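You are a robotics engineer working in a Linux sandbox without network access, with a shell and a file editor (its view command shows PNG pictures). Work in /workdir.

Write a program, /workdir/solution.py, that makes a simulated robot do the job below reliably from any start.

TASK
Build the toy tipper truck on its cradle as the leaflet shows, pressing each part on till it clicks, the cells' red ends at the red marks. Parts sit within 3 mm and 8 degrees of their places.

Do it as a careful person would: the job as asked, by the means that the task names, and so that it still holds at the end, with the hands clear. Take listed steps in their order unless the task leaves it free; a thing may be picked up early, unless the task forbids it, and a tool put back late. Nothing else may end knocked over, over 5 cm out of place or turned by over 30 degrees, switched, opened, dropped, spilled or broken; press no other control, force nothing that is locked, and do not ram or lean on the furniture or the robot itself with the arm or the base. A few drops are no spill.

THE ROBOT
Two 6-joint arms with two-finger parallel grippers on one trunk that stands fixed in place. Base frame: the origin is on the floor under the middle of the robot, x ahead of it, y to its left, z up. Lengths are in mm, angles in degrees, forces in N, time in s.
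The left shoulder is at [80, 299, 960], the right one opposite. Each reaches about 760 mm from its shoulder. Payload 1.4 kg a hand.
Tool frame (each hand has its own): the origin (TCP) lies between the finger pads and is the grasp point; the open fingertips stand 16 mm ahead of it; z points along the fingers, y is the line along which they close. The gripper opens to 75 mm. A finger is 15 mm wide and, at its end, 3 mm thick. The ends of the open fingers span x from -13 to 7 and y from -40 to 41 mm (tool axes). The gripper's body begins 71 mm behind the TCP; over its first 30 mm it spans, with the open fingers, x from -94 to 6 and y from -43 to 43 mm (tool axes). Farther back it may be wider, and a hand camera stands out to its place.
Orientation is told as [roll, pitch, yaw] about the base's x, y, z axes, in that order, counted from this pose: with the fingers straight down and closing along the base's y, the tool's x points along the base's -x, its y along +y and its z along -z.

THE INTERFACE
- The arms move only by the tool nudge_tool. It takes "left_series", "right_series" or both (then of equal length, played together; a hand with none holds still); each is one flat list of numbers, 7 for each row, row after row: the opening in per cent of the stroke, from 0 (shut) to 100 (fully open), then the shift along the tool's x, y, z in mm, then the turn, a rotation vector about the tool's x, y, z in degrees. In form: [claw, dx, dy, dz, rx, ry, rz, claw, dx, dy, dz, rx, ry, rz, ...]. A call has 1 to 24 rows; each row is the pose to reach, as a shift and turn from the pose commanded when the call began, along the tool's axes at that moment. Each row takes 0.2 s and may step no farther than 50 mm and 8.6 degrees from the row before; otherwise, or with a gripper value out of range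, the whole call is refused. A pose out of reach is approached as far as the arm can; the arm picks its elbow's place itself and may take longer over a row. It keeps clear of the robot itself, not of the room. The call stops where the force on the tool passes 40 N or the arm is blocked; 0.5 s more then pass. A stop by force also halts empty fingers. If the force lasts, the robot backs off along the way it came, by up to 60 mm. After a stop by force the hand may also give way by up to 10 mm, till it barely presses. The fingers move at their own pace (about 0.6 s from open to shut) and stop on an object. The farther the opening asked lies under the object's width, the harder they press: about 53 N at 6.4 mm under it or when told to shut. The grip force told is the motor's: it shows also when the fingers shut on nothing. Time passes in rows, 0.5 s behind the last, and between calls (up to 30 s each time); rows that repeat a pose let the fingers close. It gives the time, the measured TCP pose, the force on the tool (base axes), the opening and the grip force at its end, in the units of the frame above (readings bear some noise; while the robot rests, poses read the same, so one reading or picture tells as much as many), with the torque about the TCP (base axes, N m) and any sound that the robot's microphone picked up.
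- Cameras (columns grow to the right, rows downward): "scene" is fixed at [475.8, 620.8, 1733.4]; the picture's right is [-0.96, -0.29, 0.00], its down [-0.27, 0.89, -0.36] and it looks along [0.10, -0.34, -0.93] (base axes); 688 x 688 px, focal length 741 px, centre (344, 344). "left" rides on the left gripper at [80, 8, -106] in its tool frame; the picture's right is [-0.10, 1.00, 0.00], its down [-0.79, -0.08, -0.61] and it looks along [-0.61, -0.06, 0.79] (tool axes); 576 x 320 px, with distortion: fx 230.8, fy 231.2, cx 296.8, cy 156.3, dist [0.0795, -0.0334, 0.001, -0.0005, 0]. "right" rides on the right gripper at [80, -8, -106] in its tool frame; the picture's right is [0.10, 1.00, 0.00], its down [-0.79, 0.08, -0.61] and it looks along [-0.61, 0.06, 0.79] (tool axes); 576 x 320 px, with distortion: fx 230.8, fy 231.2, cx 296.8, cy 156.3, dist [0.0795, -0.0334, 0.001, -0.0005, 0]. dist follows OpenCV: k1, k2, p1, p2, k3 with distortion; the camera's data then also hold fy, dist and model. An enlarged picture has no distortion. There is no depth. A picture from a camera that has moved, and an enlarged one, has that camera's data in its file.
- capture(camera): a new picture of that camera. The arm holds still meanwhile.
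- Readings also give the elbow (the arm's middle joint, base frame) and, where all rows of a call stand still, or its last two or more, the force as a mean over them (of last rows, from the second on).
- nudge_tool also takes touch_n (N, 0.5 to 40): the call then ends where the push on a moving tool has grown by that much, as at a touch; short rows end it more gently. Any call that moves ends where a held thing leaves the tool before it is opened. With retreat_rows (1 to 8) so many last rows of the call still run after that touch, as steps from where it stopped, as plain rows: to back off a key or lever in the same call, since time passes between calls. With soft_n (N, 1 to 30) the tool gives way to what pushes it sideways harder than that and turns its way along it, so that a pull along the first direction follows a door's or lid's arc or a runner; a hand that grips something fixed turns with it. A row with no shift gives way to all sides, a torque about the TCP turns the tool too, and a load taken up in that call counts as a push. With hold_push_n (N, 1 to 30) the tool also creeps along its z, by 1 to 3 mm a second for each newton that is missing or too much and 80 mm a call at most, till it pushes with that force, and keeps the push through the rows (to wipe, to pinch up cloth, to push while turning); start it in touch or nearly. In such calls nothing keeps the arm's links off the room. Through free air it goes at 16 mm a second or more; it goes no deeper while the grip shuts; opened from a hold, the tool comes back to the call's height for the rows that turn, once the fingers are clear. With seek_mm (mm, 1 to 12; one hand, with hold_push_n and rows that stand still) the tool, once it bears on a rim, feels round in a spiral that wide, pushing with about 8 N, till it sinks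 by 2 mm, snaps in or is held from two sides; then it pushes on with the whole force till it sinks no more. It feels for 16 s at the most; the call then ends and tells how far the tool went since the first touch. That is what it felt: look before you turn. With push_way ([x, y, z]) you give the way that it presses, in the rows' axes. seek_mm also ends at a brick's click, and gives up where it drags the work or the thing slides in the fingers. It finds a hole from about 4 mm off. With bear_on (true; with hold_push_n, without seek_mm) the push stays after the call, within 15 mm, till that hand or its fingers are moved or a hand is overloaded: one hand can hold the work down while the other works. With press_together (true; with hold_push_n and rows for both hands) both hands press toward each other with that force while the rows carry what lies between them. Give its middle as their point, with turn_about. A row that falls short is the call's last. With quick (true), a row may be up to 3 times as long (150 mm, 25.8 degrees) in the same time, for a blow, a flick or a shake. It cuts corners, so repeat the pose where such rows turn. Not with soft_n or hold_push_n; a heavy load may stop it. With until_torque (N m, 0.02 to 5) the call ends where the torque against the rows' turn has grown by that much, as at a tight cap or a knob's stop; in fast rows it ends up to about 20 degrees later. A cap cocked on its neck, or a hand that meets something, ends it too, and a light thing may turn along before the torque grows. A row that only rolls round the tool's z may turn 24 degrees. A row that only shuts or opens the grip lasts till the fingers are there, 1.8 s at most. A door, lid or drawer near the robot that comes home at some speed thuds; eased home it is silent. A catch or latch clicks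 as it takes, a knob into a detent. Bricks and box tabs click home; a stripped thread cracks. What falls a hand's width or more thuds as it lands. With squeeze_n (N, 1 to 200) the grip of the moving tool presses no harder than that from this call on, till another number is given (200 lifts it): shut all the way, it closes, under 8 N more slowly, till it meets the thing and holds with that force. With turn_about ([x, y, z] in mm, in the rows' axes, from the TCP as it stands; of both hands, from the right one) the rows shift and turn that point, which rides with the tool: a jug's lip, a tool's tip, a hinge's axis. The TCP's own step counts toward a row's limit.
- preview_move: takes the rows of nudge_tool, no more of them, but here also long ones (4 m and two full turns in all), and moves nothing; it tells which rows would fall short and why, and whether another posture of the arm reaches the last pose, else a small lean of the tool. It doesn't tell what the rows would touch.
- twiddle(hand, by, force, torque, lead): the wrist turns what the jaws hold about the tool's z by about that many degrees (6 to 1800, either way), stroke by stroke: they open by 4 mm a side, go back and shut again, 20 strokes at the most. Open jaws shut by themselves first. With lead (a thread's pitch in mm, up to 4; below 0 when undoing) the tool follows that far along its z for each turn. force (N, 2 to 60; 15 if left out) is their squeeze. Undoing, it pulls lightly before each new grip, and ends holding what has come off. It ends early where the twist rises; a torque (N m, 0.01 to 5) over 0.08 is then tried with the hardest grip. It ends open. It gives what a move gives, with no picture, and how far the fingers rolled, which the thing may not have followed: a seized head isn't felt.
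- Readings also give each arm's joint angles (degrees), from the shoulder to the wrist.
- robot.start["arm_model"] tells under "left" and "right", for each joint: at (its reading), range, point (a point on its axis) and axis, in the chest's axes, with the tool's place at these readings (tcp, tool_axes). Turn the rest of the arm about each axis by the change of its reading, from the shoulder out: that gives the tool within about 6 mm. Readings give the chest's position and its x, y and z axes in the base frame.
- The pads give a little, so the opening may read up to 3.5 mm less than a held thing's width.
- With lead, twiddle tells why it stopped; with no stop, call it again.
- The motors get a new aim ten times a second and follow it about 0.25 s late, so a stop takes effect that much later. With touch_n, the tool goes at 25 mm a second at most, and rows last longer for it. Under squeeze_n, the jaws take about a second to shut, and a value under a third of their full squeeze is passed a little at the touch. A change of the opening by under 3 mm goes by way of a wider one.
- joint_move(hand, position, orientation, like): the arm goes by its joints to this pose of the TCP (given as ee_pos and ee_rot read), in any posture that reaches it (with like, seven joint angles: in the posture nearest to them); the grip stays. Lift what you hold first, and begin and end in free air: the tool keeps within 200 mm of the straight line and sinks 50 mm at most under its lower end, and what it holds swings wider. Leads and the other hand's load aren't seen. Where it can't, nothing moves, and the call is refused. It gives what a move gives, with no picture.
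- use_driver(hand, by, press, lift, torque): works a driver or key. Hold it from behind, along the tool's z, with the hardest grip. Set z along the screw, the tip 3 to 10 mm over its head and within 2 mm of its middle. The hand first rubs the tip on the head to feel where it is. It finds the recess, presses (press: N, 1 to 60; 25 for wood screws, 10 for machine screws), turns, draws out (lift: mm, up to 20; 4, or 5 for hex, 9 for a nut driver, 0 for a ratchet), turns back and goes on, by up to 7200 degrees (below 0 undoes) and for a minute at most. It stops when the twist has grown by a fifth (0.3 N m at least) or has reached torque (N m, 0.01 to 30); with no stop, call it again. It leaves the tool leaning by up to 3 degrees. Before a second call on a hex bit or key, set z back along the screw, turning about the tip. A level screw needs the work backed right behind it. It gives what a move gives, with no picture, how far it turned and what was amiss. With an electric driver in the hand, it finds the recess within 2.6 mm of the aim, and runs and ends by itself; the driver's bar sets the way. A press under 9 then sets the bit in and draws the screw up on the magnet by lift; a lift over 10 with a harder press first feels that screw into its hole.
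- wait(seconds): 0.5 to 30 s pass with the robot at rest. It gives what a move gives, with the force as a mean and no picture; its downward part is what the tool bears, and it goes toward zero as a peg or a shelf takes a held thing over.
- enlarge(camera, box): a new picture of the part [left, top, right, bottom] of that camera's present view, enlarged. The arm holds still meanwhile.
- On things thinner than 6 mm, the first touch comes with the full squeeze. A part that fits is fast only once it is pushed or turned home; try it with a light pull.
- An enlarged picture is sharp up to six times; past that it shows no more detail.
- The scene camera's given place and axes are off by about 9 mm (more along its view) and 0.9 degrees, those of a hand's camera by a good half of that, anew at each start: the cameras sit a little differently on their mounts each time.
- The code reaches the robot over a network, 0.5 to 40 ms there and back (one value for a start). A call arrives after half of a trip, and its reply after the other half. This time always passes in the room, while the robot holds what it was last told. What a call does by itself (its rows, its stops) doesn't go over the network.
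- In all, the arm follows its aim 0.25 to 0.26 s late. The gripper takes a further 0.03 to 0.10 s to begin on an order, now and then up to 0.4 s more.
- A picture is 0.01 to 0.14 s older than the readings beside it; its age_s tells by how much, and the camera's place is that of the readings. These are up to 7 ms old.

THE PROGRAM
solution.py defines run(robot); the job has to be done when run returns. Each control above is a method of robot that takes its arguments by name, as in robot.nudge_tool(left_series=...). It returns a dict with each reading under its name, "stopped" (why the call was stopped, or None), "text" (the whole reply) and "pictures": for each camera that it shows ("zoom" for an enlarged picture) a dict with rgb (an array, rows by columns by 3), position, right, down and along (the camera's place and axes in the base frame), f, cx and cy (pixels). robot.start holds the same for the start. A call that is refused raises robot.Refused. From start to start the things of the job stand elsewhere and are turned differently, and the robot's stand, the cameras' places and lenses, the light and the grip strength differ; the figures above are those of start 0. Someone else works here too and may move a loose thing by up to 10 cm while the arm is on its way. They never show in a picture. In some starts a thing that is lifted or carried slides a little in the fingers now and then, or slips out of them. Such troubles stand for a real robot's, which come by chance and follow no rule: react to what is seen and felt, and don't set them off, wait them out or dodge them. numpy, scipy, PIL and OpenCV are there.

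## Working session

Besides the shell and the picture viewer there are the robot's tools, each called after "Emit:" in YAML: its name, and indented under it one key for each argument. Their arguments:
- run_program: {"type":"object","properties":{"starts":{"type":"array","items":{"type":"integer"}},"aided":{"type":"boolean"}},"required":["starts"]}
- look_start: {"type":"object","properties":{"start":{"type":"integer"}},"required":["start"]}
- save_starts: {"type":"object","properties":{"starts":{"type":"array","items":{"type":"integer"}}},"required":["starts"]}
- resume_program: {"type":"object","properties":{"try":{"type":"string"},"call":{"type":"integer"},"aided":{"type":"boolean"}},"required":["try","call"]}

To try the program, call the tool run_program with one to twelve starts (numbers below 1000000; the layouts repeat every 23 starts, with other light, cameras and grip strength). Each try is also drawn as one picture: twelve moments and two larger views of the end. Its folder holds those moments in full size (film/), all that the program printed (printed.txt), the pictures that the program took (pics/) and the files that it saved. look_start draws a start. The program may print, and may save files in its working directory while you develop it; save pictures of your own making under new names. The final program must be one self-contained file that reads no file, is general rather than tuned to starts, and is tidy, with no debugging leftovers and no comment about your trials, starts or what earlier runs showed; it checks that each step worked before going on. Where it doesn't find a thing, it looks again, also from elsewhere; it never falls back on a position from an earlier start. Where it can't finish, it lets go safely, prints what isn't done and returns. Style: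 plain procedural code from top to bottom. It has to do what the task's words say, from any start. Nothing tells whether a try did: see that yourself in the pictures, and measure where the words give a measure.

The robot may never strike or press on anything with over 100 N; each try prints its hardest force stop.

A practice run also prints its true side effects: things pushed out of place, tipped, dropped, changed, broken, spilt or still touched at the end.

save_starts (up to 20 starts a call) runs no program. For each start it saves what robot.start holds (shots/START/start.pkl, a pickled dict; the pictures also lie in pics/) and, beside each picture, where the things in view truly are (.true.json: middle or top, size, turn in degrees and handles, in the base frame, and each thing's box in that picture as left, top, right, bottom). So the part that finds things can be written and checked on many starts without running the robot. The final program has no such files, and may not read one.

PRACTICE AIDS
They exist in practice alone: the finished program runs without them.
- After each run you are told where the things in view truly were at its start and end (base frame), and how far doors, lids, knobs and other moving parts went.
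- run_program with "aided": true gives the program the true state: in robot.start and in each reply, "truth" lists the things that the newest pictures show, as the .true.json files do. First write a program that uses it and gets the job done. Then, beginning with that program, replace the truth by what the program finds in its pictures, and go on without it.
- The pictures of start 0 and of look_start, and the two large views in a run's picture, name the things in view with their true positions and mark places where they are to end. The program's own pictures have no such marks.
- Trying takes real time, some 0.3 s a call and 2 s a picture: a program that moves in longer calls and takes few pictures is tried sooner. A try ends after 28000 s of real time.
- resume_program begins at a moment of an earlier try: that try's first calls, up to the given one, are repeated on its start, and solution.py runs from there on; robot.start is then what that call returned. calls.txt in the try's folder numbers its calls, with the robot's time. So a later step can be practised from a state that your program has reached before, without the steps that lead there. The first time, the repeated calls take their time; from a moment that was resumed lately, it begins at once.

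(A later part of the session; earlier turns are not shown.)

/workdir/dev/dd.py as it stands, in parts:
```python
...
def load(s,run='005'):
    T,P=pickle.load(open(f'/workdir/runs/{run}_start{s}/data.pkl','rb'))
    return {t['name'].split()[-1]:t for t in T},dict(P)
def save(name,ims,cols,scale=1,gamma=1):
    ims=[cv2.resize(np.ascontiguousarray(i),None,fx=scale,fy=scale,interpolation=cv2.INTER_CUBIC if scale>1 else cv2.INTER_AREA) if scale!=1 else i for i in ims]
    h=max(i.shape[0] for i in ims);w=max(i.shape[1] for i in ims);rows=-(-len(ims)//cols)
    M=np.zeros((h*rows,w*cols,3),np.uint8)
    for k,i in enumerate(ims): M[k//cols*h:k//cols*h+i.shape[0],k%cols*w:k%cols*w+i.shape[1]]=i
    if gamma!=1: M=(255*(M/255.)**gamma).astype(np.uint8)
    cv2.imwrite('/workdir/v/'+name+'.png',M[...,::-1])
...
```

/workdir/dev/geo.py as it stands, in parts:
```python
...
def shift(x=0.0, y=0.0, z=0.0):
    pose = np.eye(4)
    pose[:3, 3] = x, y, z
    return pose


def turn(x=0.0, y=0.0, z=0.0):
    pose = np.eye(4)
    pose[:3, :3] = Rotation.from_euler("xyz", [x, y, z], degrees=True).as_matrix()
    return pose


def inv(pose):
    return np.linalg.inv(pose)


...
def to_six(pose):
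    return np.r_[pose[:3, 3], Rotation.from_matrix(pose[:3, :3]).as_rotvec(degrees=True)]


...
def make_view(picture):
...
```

```bash
cd /workdir && cat dev/base0.py dev/kin0.py dev/dd.py dev/j1.py dev/j2.py solution.py
```

```text
import numpy as np, pickle, time, os, sys
from scipy.spatial.transform import Rotation as Rot
R0=np.diag([-1.,1,-1])
def rpy(r,p,y): return Rot.from_euler('xyz',[r,p,y],degrees=True).as_matrix()@R0
def torpy(R): return Rot.from_matrix(R@R0).as_euler('xyz',degrees=True)
class Arm:
    def __init__(s,robot,hand):
        s.r=robot;s.h=hand;s.last=robot.start
        s.p,s.R=s.meas();s.claw=100
    def meas(s):
        return np.array(s.last[s.h+'_ee_pos'],float),rpy(*s.last[s.h+'_ee_rot'])
    def go(s,p,R,claw=None,step=35,rs=7,hold=0,**kw):
        if claw is not None: s.claw=claw
        p=np.array(p,float)
        while True:
            d=s.R.T@(p-s.p); rv=Rot.from_matrix(s.R.T@R).as_rotvec(degrees=True)
            n=max(1,int(np.ceil(np.linalg.norm(d)/step)),int(np.ceil(np.linalg.norm(rv)/rs)))
            m=min(n,24-hold)
            rows=[[s.claw,*(d*k/n),*(rv*k/n)] for k in range(1,m+1)]
            if m==n: rows+= [rows[-1]]*hold
            s.last=s.r.nudge_tool(**{s.h+'_series':[float(x) for r in rows for x in r]},**kw)
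            s.p=s.p+s.R@d*m/n; s.R=s.R@Rot.from_rotvec(rv*m/n,degrees=True).as_matrix()
            if m==n or s.last['stopped']: break
        return s.last
    def show(s,tag=''):
        p,R=s.meas()
        print(tag,'cmd',s.p.round(1),torpy(s.R).round(1),'err',(p-s.p).round(1),Rot.from_matrix(R@s.R.T).as_rotvec(degrees=True).round(1),'F',s.last[s.h+'_wrist_force'],'q',s.last[s.h+'_joint angles'],'w',s.last[s.h+'_width'],s.last['stopped'] or '')
import numpy as np,pickle
from scipy.spatial.transform import Rotation as Rot
R0=np.diag([-1.,1,-1])
def rpy(r,p,y): return Rot.from_euler('xyz',[r,p,y],degrees=True).as_matrix()@R0
def rod(v):
    t=np.linalg.norm(v)
    if t<1e-12: return np.eye(3)
    k=v/t;K=np.array([[0,-k[2],k[1]],[k[2],0,-k[0]],[-k[1],k[0],0]])
    return np.eye(3)+np.sin(t)*K+(1-np.cos(t))*K@K
class Kin:
    def __init__(s,st,h):
        m=st['arm_model'][h];I=[0,1,3,4,5,6]
        s.q0=np.array(m['at'])[I];s.rng=np.array(m['range'])[I]
        s.P=np.array(m['point'])[I]+[0,0,960];s.A=np.array(m['axis'])[I];s.A/=np.linalg.norm(s.A,axis=1)[:,None]
        s.t=np.array(m['tcp'])+[0,0,960];s.R=np.array(m['tool_axes']).T
        u,_,v=np.linalg.svd(s.R);s.R=u@v
    def fk(s,q):
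        R=np.eye(3);t=np.zeros(3);P=[];A=[]
        for i in range(6):
            P.append(R@s.P[i]+t);A.append(R@s.A[i])
            Ri=rod(s.A[i]*np.radians(q[i]-s.q0[i]))
            t=t+R@(s.P[i]-Ri@s.P[i]);R=R@Ri
        p=R@s.t+t;P=np.array(P);A=np.array(A)
        J=np.vstack([np.cross(A,p-P).T,A.T])
        return p,R@s.R,J
    def ik(s,p,R,q=None):
        if q is None: q=np.array([0,60,50,40,90,0.]) 
        q=q.copy()
        for it in range(80):
            a,B,J=s.fk(q)
            e=np.r_[p-a,Rot.from_matrix(R@B.T).as_rotvec()*200]
            if np.linalg.norm(e)<0.02: break
            J=J.copy();J[3:]*=200
            dq=np.degrees(np.linalg.solve(J.T@J+np.eye(6)*20,J.T@e))
            dq*=min(1,15/np.abs(dq).max())
            q=np.clip(q+dq,s.rng[:,0],s.rng[:,1])
        return q,np.linalg.norm(e)
import pickle,numpy as np,cv2
def load(s,run='005'):
    T,P=pickle.load(open(f'/workdir/runs/{run}_start{s}/data.pkl','rb'))
    return {t['name'].split()[-1]:t for t in T},dict(P)
def save(name,ims,cols,scale=1,gamma=1):
    ims=[cv2.resize(np.ascontiguousarray(i),None,fx=scale,fy=scale,interpolation=cv2.INTER_CUBIC if scale>1 else cv2.INTER_AREA) if scale!=1 else i for i in ims]
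    h=max(i.shape[0] for i in ims);w=max(i.shape[1] for i in ims);rows=-(-len(ims)//cols)
    M=np.zeros((h*rows,w*cols,3),np.uint8)
    for k,i in enumerate(ims): M[k//cols*h:k//cols*h+i.shape[0],k%cols*w:k%cols*w+i.shape[1]]=i
    if gamma!=1: M=(255*(M/255.)**gamma).astype(np.uint8)
    cv2.imwrite('/workdir/v/'+name+'.png',M[...,::-1])
def Rz(a):
    a=np.radians(a);return np.array([[np.cos(a),-np.sin(a),0],[np.sin(a),np.cos(a),0],[0,0,1]])
def ortho(pic,cam,org,ax,ay,xr,yr,k,grid=10,gamma=1):
    R,t=cam
    xs=np.arange(xr[0],xr[1],1/k);ys=np.arange(yr[1],yr[0],-1/k)
    X,Y=np.meshgrid(xs,ys);P=np.array(org)+X[...,None]*ax+Y[...,None]*ay
    v=(P-t)@R
    im=cv2.remap(pic['rgb'],(v[...,0]/v[...,2]*pic['f']+pic['cx']-.5).astype('f4'),(v[...,1]/v[...,2]*pic['f']+pic['cy']-.5).astype('f4'),cv2.INTER_CUBIC)
    im=(255*(im/255.)**gamma).astype(np.uint8);o=im.copy()
    for x in range(int(np.ceil(xr[0]/grid))*grid,int(xr[1]),grid):
        i=int(round((x-xr[0])*k));cv2.line(o,(i,0),(i,im.shape[0]),(0,255,0),1);cv2.putText(im,str(x),(i-10,12),0,0.4,(255,255,0),1)
    for y in range(int(np.ceil(yr[0]/grid))*grid,int(yr[1]),grid):
        i=int(round((yr[1]-y)*k));cv2.line(o,(0,i),(im.shape[1],i),(0,255,0),1);cv2.putText(im,str(y),(0,i+4),0,0.4,(255,255,0),1)
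    return cv2.addWeighted(im,0.8,o,0.2,0)
def overlay(view,items,gamma=0.7,scale=1,gap=3):
    import geo
    im=(255*(view['rgb']/255.)**gamma).astype(np.uint8)
    im=cv2.resize(im,None,fx=scale,fy=scale,interpolation=cv2.INTER_CUBIC)
    for form,pose in items:
        p,a,_=geo.visible_edges(form,pose,view,gap)
        if not len(p): continue
        px,n=geo.image_edges(view,pose,p,a);m,ap=geo.nearest_edges(view,px,n)
        for q,ok in zip(px*scale,(abs(m)<1)&(ap<2.5)):
            x,y=int(q[0]),int(q[1]);im[y:y+1+(scale>1.2),x:x+1+(scale>1.2)]=(0,255,0) if ok else (255,0,255)
    return im
from dd import *
from pm import *
import sys,scipy.sparse as sp
np.set_printoptions(suppress=True,linewidth=200,precision=2)
Pold,out=pickle.load(open('j.pkl','rb'));P=PD(P0);P.update({k:v for k,v in Pold.items() if k in P0})
for a in sys.argv[2:]:
    k,v=a.split('=');P[k]=float(v)
names=list(P);off=dict(chassis=-3,gearbox=-13,axle=0,cover=0,cab=-1,bed=1,beacon=0)
PICS={s:dict(pickle.load(open(f'/workdir/runs/005_start{s}/data.pkl','rb'))[1]) for s in out}
def small(p,k):
    p=dict(p);p['rgb']=cv2.resize(p['rgb'],None,fx=1/k,fy=1/k,interpolation=cv2.INTER_AREA);p['f']/=k;p['cx']/=k;p['cy']/=k;return p
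def own(px,nr,m):
    an=np.arctan2(nr[:,1],nr[:,0]);o=np.c_[4*np.cos(2*an),4*np.sin(2*an)];hit=px+nr*m[:,None]
    d,i=cKDTree(np.c_[px,2*o]).query(np.c_[hit,2*o],k=4,distance_upper_bound=12);i=np.minimum(i,len(px)-1)
    dv=hit[:,None]-px[i];dn=abs((dv*nr[i]).sum(2));dt=np.sqrt(np.maximum((dv**2).sum(2)-dn**2,0));dn[(dt>2.6)|~np.isfinite(d)|(abs((nr[i]*nr[:,None]).sum(2))<.95)]=99
    return abs(m)<=dn.min(1)+.3
FIX='cb elc fl gb ab sc rr rl arl vt vt0 vt1 ki ksx hh ty tbh gfh2'.split()
WB=np.array([600.8,175.3]);cache={}
ok={}
for it,(k,width) in enumerate(eval(sys.argv[1])):
    F={n:shape(f(P)) for n,f in M.items()};dC={}
    for n,f in M.items():
        d={}
        for j,nm in enumerate(names):
            Q=PD(P);Q[nm]+=1e-3;x=(np.vstack(f(Q))-F[n]['corners'])/1e-3
            if abs(x).max()>1e-6:d[j]=x
        dC[n]=d
    NP=len(names);N=NP+2+sum(6+3*len(o[1]) for o in out.values());H=np.zeros((N,N));g=np.zeros(N);i0=NP+2;idx={};tot={n:[] for n in M}
    for s,(cam,parts) in out.items():
        ci=i0;i0+=6;jobs=[('fixed',np.eye(4),['all','cradle','rack','cells','leaflet','chassis'],None)]
        for pt in parts:
            n,pose,vs,t=pt;jobs.append((n,pose,vs,i0))
            if n in('chassis','axle','cover','beacon','wheel','cell'):
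                c=apply(pose,[-off.get(n,0),0,0]);R=Rz(-135)[:2,:2];e=np.array(t['centre'][:2])-WB-R@c[:2]
                J=np.zeros((2,N));J[:,NP:NP+2]=np.eye(2);J[:,i0:i0+2]=R@pose[:2,:2];w=30/(1+e@e);H+=w*J.T@J;g+=w*J.T@e
            if n!='beacon':
                H[i0+2,i0+2]+=10;g[i0+2]+=10*wrap(t['yaw']+135-heading(pose))
            i0+=3
        idx[s]=ci
        for n,pose,vs,pi in jobs:
            for vn in vs:
                if (s,vn,k) not in cache: cache[s,vn,k]=make_view(small(PICS[s][vn],k if vn not in('all','leaflet') else 1));cache[s,vn,k]['rgb']=cache[s,vn,k]['rgb'][...,:1]
                v=cache[s,vn,k];v['pose']=cam;v['blockers']=[(F[q[0]],q[1]) for q in parts if q[1] is not pose and q[0] in('cab','bed') and n in('bed','cover','beacon','fixed')]
                p,a,(e,sh)=visible_edges(F[n],pose,v,4)
                if len(p)<5: continue
                px,nr=image_edges(v,pose,p,a);m,ap=nearest_edges(v,px,nr);w=(ap<2+2*width)/(1+(m/width)**2)**2*own(px,nr,m);tot[n].append(w.mean())
                Wp=apply(pose,p);G=np.stack([((project(v,Wp+.01*x)-px)*nr).sum(1)/.01 for x in np.eye(3)],1)
                cols=list(range(ci,ci+6));J=[-G,-np.cross(Wp,G)*np.pi/180];Gl=G@pose[:3,:3]
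                if pi: cols+=[pi,pi+1,pi+2];J+=[Gl[:,:2],np.cross(p,Gl)[:,2:]*np.pi/180]
                en=F[n]['ends'][e]
                for j,x in dC[n].items(): cols.append(j);J.append(((x[en[:,0]]*(1-sh[:,None])+x[en[:,1]]*sh[:,None])*Gl).sum(1)[:,None])
                J=np.hstack(J);H[np.ix_(cols,cols)]+=(J.T*w)@J;g[cols]+=J.T@(w*m)
    H+=np.eye(N)*3
    for nm in FIX: j=names.index(nm);H[j,j]+=1e9
    d=np.linalg.solve(H,g)
    for j,nm in enumerate(names): P[nm]+=d[j]
    WB+=d[NP:NP+2]
    for s,(cam,parts) in out.items():
        i=idx[s];out[s]=(from_six(d[i:i+6])@cam,parts);i+=6
        for pt in parts: pt[1]=pt[1]@shift(d[i],d[i+1])@turn(z=d[i+2]);i+=3
print(WB,{n:round(float(np.mean(x)),2) for n,x in tot.items()})
sd=np.sqrt(np.diag(np.linalg.inv(H)))
print(' '.join(f"{n}={P[n]:.2f}"+('?' if sd[j]>.25 else '') for j,n in enumerate(names)))
pickle.dump((dict(P),out),open('j.pkl','wb'))
from dd import *
from pm import *
import sys
P,out=pickle.load(open('j.pkl','rb'));P=PD(P);F={n:shape(f(P)) for n,f in M.items()};ims=[]
for a in sys.argv[1:]:
    s,n,*c=a.split(':');s=int(s);v=make_view(load(s)[1][n]);v['pose']=out[s][0]
    im=overlay(v,[(F['fixed'],np.eye(4))]+[(F[q[0]],q[1]) for q in out[s][1]],gamma=.6)
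    ims.append(im)
save('a',ims,2)
import numpy as np, pickle, time, os, sys
from scipy.spatial.transform import Rotation as Rot
R0=np.diag([-1.,1,-1])
def rpy(r,p,y): return Rot.from_euler('xyz',[r,p,y],degrees=True).as_matrix()@R0
def torpy(R): return Rot.from_matrix(R@R0).as_euler('xyz',degrees=True)
class Arm:
    def __init__(s,robot,hand):
        s.r=robot;s.h=hand;s.last=robot.start
        s.p,s.R=s.meas();s.claw=100
    def meas(s):
        return np.array(s.last[s.h+'_ee_pos'],float),rpy(*s.last[s.h+'_ee_rot'])
    def go(s,p,R,claw=None,step=35,rs=7,hold=0,**kw):
        if claw is not None: s.claw=claw
        p=np.array(p,float)
        while True:
            d=s.R.T@(p-s.p); rv=Rot.from_matrix(s.R.T@R).as_rotvec(degrees=True)
            n=max(1,int(np.ceil(np.linalg.norm(d)/step)),int(np.ceil(np.linalg.norm(rv)/rs)))
            m=min(n,24-hold)
            rows=[[s.claw,*(d*k/n),*(rv*k/n)] for k in range(1,m+1)]
            if m==n: rows+= [rows[-1]]*hold
            s.last=s.r.nudge_tool(**{s.h+'_series':[float(x) for r in rows for x in r]},**kw)
            s.p=s.p+s.R@d*m/n; s.R=s.R@Rot.from_rotvec(rv*m/n,degrees=True).as_matrix()
            if m==n or s.last['stopped']: break
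        return s.last
    def show(s,tag=''):
        p,R=s.meas()
        print(tag,'cmd',s.p.round(1),torpy(s.R).round(1),'err',(p-s.p).round(1),Rot.from_matrix(R@s.R.T).as_rotvec(degrees=True).round(1),'F',s.last[s.h+'_wrist_force'],'q',s.last[s.h+'_joint angles'],'w',s.last[s.h+'_width'],s.last['stopped'] or '')
import numpy as np,pickle
from scipy.spatial.transform import Rotation as Rot
R0=np.diag([-1.,1,-1])
def rpy(r,p,y): return Rot.from_euler('xyz',[r,p,y],degrees=True).as_matrix()@R0
def rod(v):
    t=np.linalg.norm(v)
    if t<1e-12: return np.eye(3)
    k=v/t;K=np.array([[0,-k[2],k[1]],[k[2],0,-k[0]],[-k[1],k[0],0]])
    return np.eye(3)+np.sin(t)*K+(1-np.cos(t))*K@K
class Kin:
    def __init__(s,st,h):
        m=st['arm_model'][h];I=[0,1,3,4,5,6]
        s.q0=np.array(m['at'])[I];s.rng=np.array(m['range'])[I]
        s.P=np.array(m['point'])[I]+[0,0,960];s.A=np.array(m['axis'])[I];s.A/=np.linalg.norm(s.A,axis=1)[:,None]
        s.t=np.array(m['tcp'])+[0,0,960];s.R=np.array(m['tool_axes']).T
        u,_,v=np.linalg.svd(s.R);s.R=u@v
    def fk(s,q):
        R=np.eye(3);t=np.zeros(3);P=[];A=[]
        for i in range(6):
            P.append(R@s.P[i]+t);A.append(R@s.A[i])
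            Ri=rod(s.A[i]*np.radians(q[i]-s.q0[i]))
            t=t+R@(s.P[i]-Ri@s.P[i]);R=R@Ri
        p=R@s.t+t;P=np.array(P);A=np.array(A)
        J=np.vstack([np.cross(A,p-P).T,A.T])
        return p,R@s.R,J
    def ik(s,p,R,q=None):
        if q is None: q=np.array([0,60,50,40,90,0.]) 
        q=q.copy()
        for it in range(80):
            a,B,J=s.fk(q)
            e=np.r_[p-a,Rot.from_matrix(R@B.T).as_rotvec()*200]
            if np.linalg.norm(e)<0.02: break
            J=J.copy();J[3:]*=200
            dq=np.degrees(np.linalg.solve(J.T@J+np.eye(6)*20,J.T@e))
            dq*=min(1,15/np.abs(dq).max())
            q=np.clip(q+dq,s.rng[:,0],s.rng[:,1])
        return q,np.linalg.norm(e)
def run(robot):
    L=Arm(robot,'left');K=Kin(robot.start,'left');log=[]
    def W(x,y,z): return np.array([601,175.3,748])+x*np.array([-.7071,-.7071,0])+y*np.array([.7071,-.7071,0])+[0,0,z]
    def snap(tag,box=(0,0,576,320)):
        r=robot.enlarge(camera='left',box=list(box));log.append((tag,{k:v for k,v in r.items() if k!='text'},{k:v for k,v in L.last.items() if k!='text'},L.p.copy(),L.R.copy()))
    L.go(W(40,-60,190),rpy(0,-15,-20))
    L.go(W(20,0,150),rpy(0,-40,-45))
    for c in (100,60,30,0):
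        L.go(L.p,L.R,claw=c,hold=4);snap(f'f{c}');snap(f'fz{c}',(170,100,410,234))
    L.claw=100
    for x,y,z,yaw,t in [(20,-10,110,-45,30),(-40,-10,90,-45,38),(60,-20,90,-45,22),(0,-70,90,-45,15),(0,-130,70,-45,5),(40,-60,110,-20,15),(20,-30,110,0,25),(-30,-20,90,0,35),
        (0,0,90,45,35),(-50,0,80,45,45),(50,0,80,45,25),(50,-80,110,45,5),(0,-90,60,45,25),(0,-160,60,45,25),(0,-160,70,45,0),(0,-160,80,90,0),(60,-100,80,90,10),(150,-140,70,45,10),(150,-140,70,45,40),(150,-140,80,-45,10),
        (200,-40,100,-45,15),(200,-40,100,45,15),(170,-100,90,-100,0),(20,-120,90,0,30),(-130,-90,90,20,50),(-180,-100,100,10,62)]:
        L.go(W(x,y,z),rpy(0,-t,yaw));snap('p')
    L.go(W(0,-60,120),rpy(0,-30,10));L.go(W(10,-30,95),rpy(0,-32,20))
    q0,_=K.ik(L.p,L.R)
    for j in range(6):
        for sg in (1,-1):
            for a in (3*sg,0):
                q=q0.copy();q[j]+=a;p,R,_=K.fk(q);L.go(p,R,step=10)
            snap(f'b{j}{sg}')
    pickle.dump((log,robot.start),open('data.pkl','wb'))
```

View /workdir/start0/pics/000_scene.png

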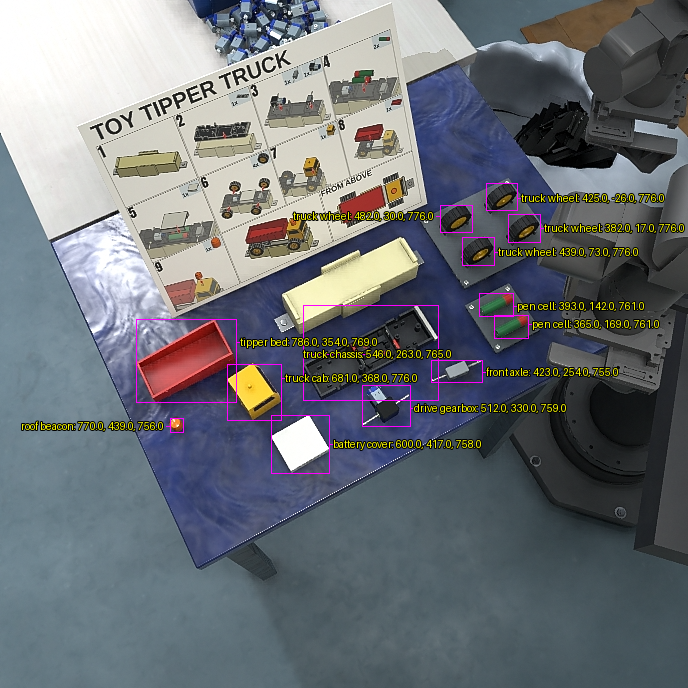

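```bash
cd /workdir/dev && cat > h0.py <<'E'
from dd import *
log,st=pickle.load(open('/workdir/runs/006_start0/data.pkl','rb'))
ims=[l[1]['pictures']['zoom']['rgb'] for l in log]
save('a',ims[:8],2,gamma=.6)
save('b',ims[8:20],3,gamma=.7,scale=.9)
save('c',ims[20:35],3,gamma=.7,scale=.9)
print(len(log))
E
python3 h0.py
```

```text
46
```

View /workdir/v/a.png

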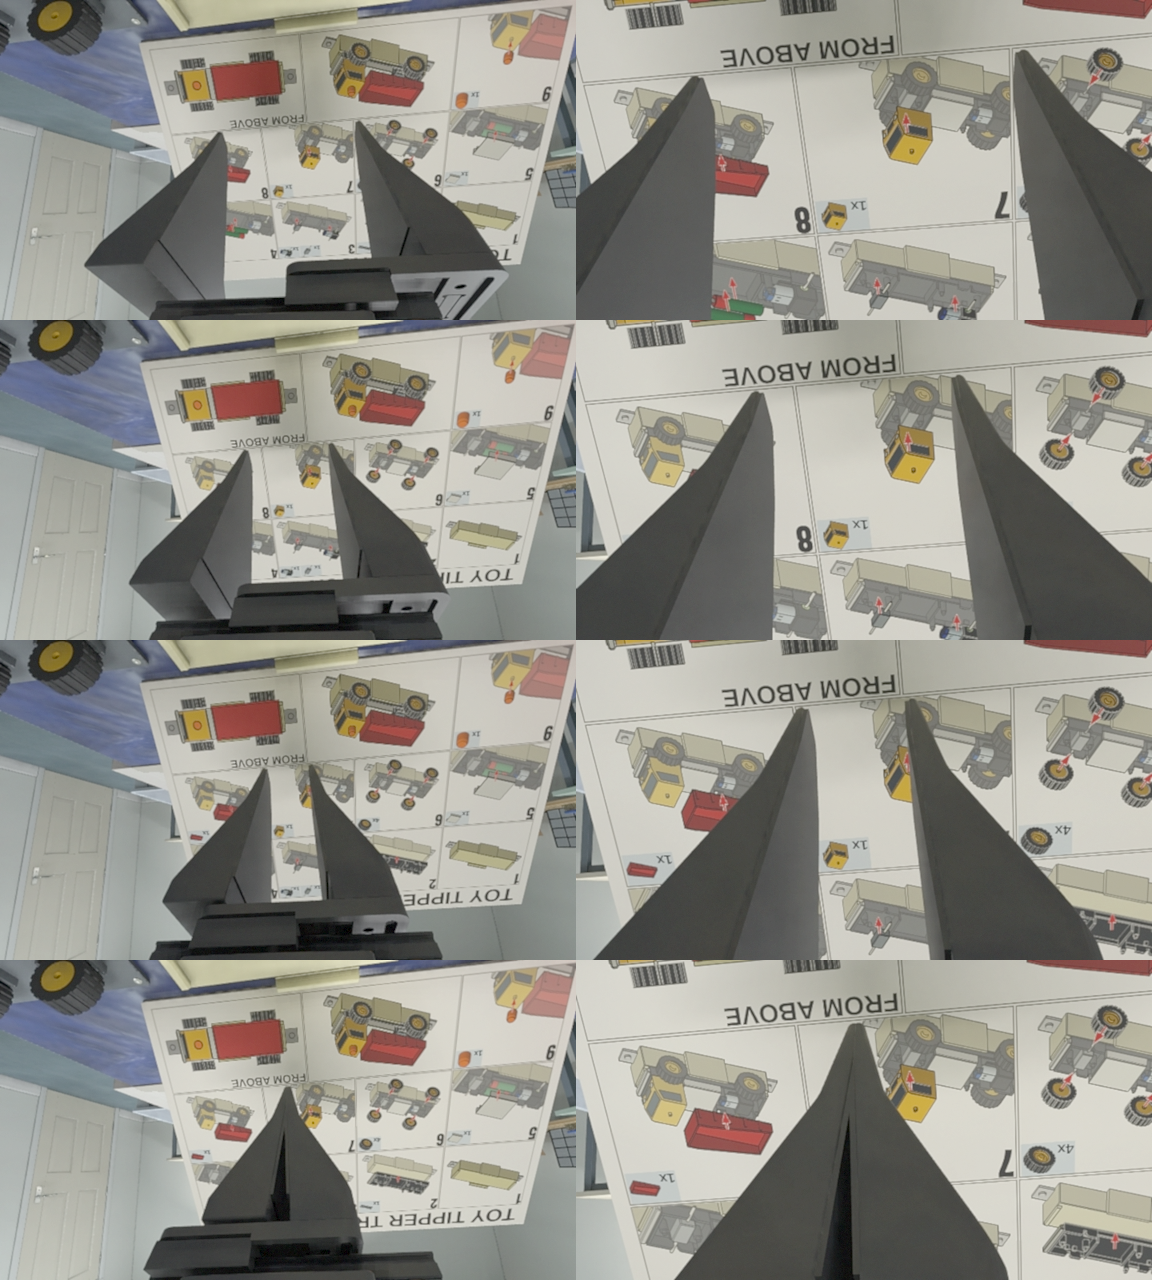

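View /workdir/v/b.png

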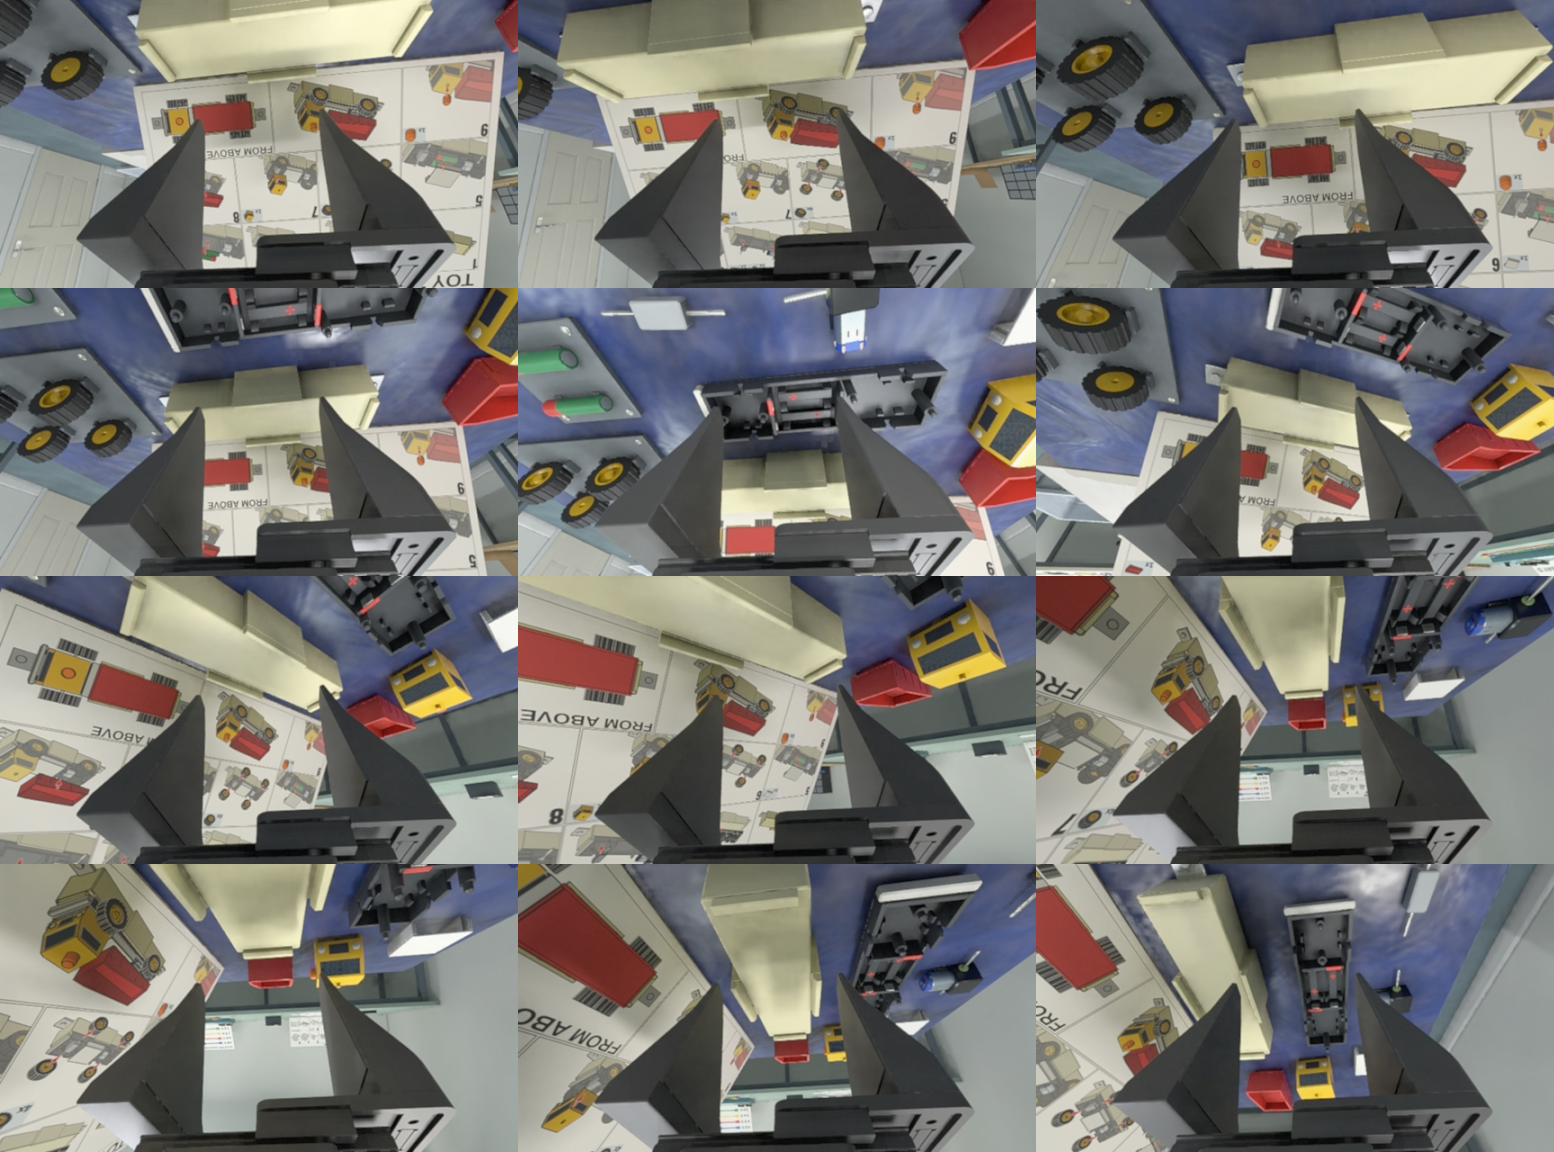

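View /workdir/v/c.png

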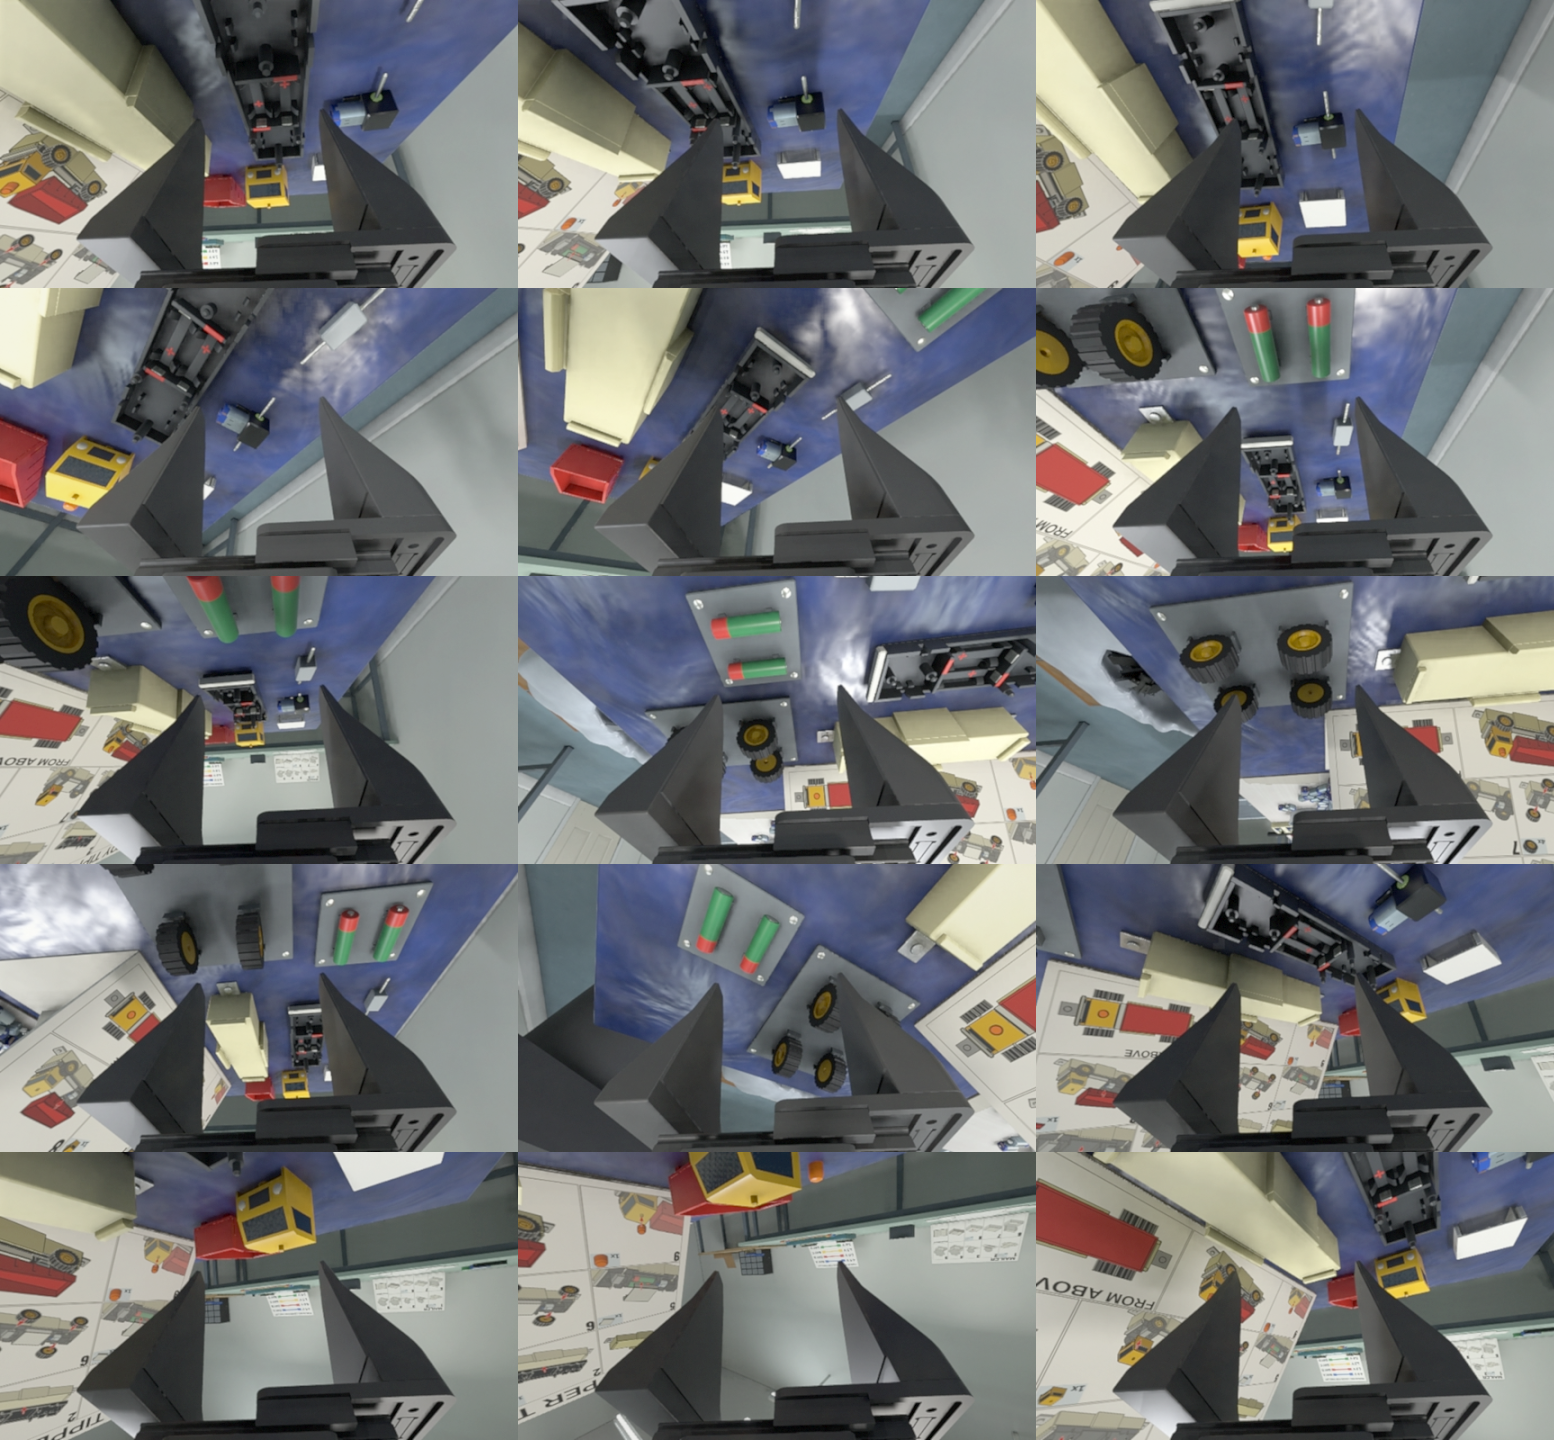

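```bash
cd /workdir/dev && cat > h1.py <<'E'
from dd import *
from pm import *
ims=[]
for s in (0,1,2,10):
    log,st=pickle.load(open(f'/workdir/runs/006_start{s}/data.pkl','rb'))
    for k in (1,7):
        r=log[k][1];p=r['pictures']['zoom']
        T=shift(*r['left_ee_pos'])@turn(*r['left_ee_rot'])@turn(y=180)
        v=make_view(p);X=inv(T)@v['pose']
        print(s,k,r['left_width'],to_six(X).round(2),p['f'],p['cx'],p['cy'])
    ims.append(log[0][1]['pictures']['zoom']['rgb'])
save('a',ims,2,gamma=.5,scale=1.5)
log,st=pickle.load(open(f'/workdir/runs/006_start0/data.pkl','rb'))
save('b',[log[k][1]['pictures']['zoom']['rgb'][:, 100:500] for k in (1,7)]+[log[k][1]['pictures']['zoom']['rgb'][:200,100:500] for k in (3,5)],2,gamma=.45,scale=2)
E
python3 h1.py
```

```text
Traceback (most recent call last):
  File "/workdir/dev/h1.py", line 8, in <module>
    T=shift(*r['left_ee_pos'])@turn(*r['left_ee_rot'])@turn(y=180)
             ~^^^^^^^^^^^^^^^
KeyError: 'left_ee_pos'
```

View /workdir/v/a.png

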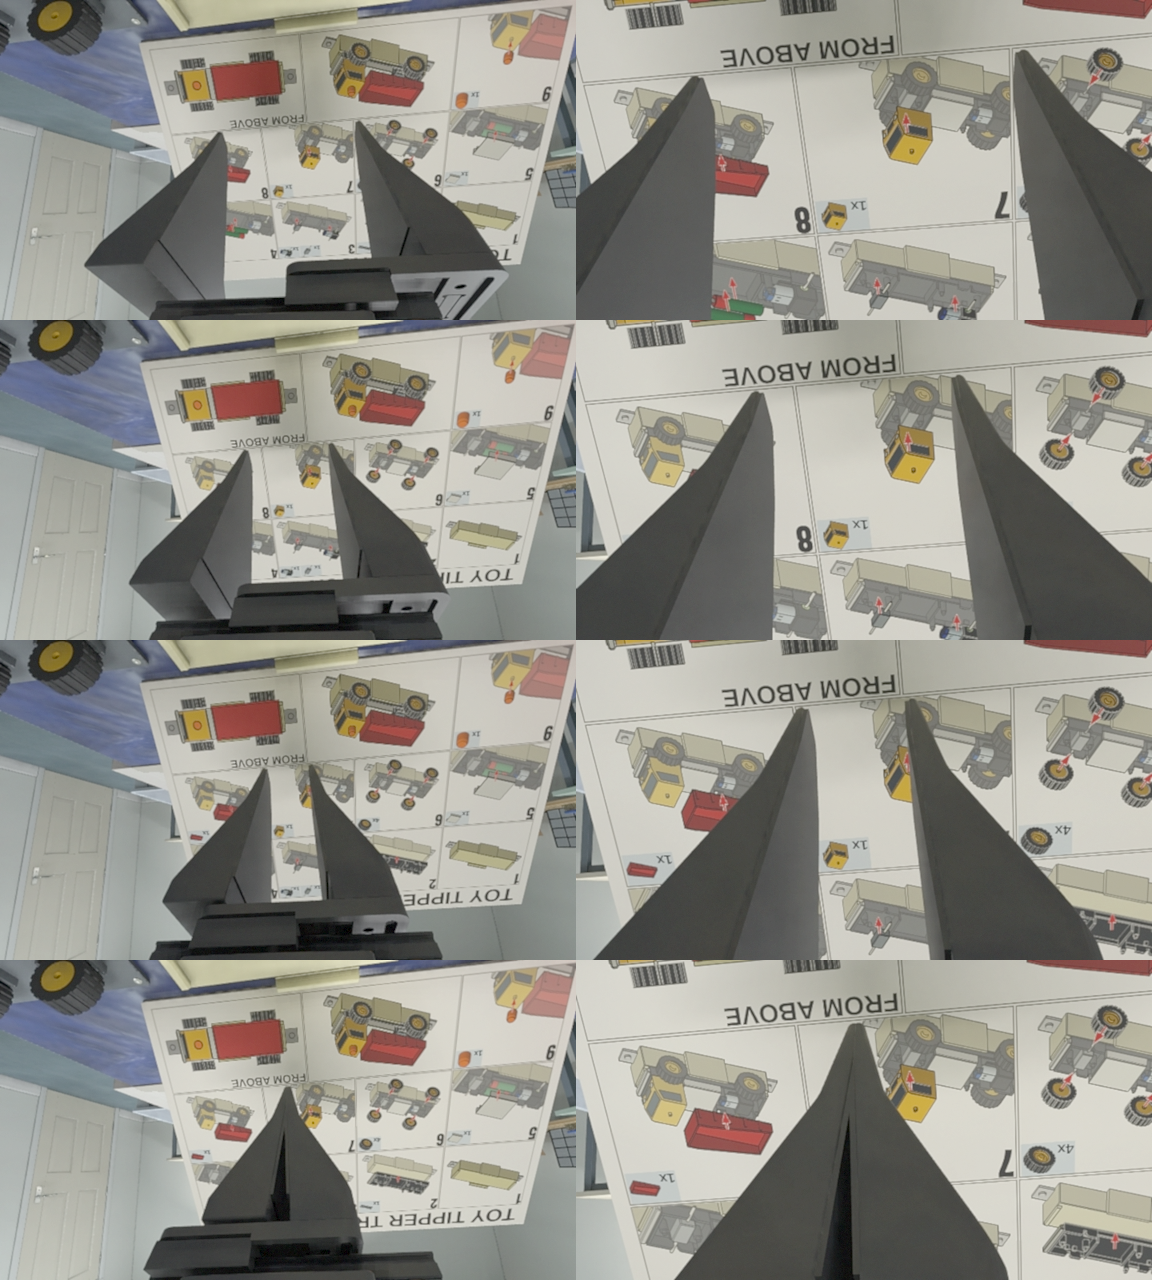

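```bash
cd /workdir/dev && sed -i "s/r=log\[k\]\[1\];p=r\['pictures'\]\['zoom'\]/r=log[k][2];p=log[k][1]['pictures']['zoom']/" h1.py && echo "print(log[0][1].keys(),log[0][1]['pictures']['zoom'].keys(),log[0][2].keys())" >> h1.py && python3 h1.py
```

```text
0 1 74.9 [  79.53    7.88 -106.3   -28.4   -31.33   91.74] 556.1 303.2 134.9
0 7 0.0 [  79.7     7.93 -106.1   -28.43  -31.37   91.69] 556.1 303.2 134.9
1 1 75.2 [  80.23    7.56 -106.13  -28.63  -31.34   91.73] 556.1 303.2 134.9
1 7 0.0 [  80.1     7.98 -106.29  -28.63  -31.3    91.76] 556.1 303.2 134.9
2 1 74.9 [  77.8     7.71 -103.46  -28.35  -31.36   91.84] 556.1 303.2 134.9
2 7 0.2 [  77.61    7.61 -103.18  -28.43  -31.34   91.77] 556.1 303.2 134.9
10 1 74.9 [  79.8     7.87 -106.44  -28.52  -31.41   91.75] 556.1 303.2 134.9
10 7 0.1 [  79.73    8.15 -106.38  -28.54  -31.46   91.75] 556.1 303.2 134.9
dict_keys(['stopped', '1.03 times; it has an f, cx and cy of its own', 'pictures']) dict_keys(['position', 'right', 'down', 'along', 'f', 'cx', 'cy', 'age_s', 'rgb']) dict_keys(['stopped', 'clock', 'left_ee_pos', 'left_ee_rot', 'left_wrist_force', 'left_mean force', 'left_wrist_torque', 'left_width', 'left_grip_force', 'left_joint angles', 'left_elbow', 'right_ee_pos', 'right_ee_rot', 'right_wrist_force', 'right_mean force', 'right_wrist_torque', 'right_width', 'right_grip_force', 'right_joint angles', 'right_elbow', "left joints allow a turn about the tool's z of", 'chest position', 'chest axes', 'pictures'])
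```

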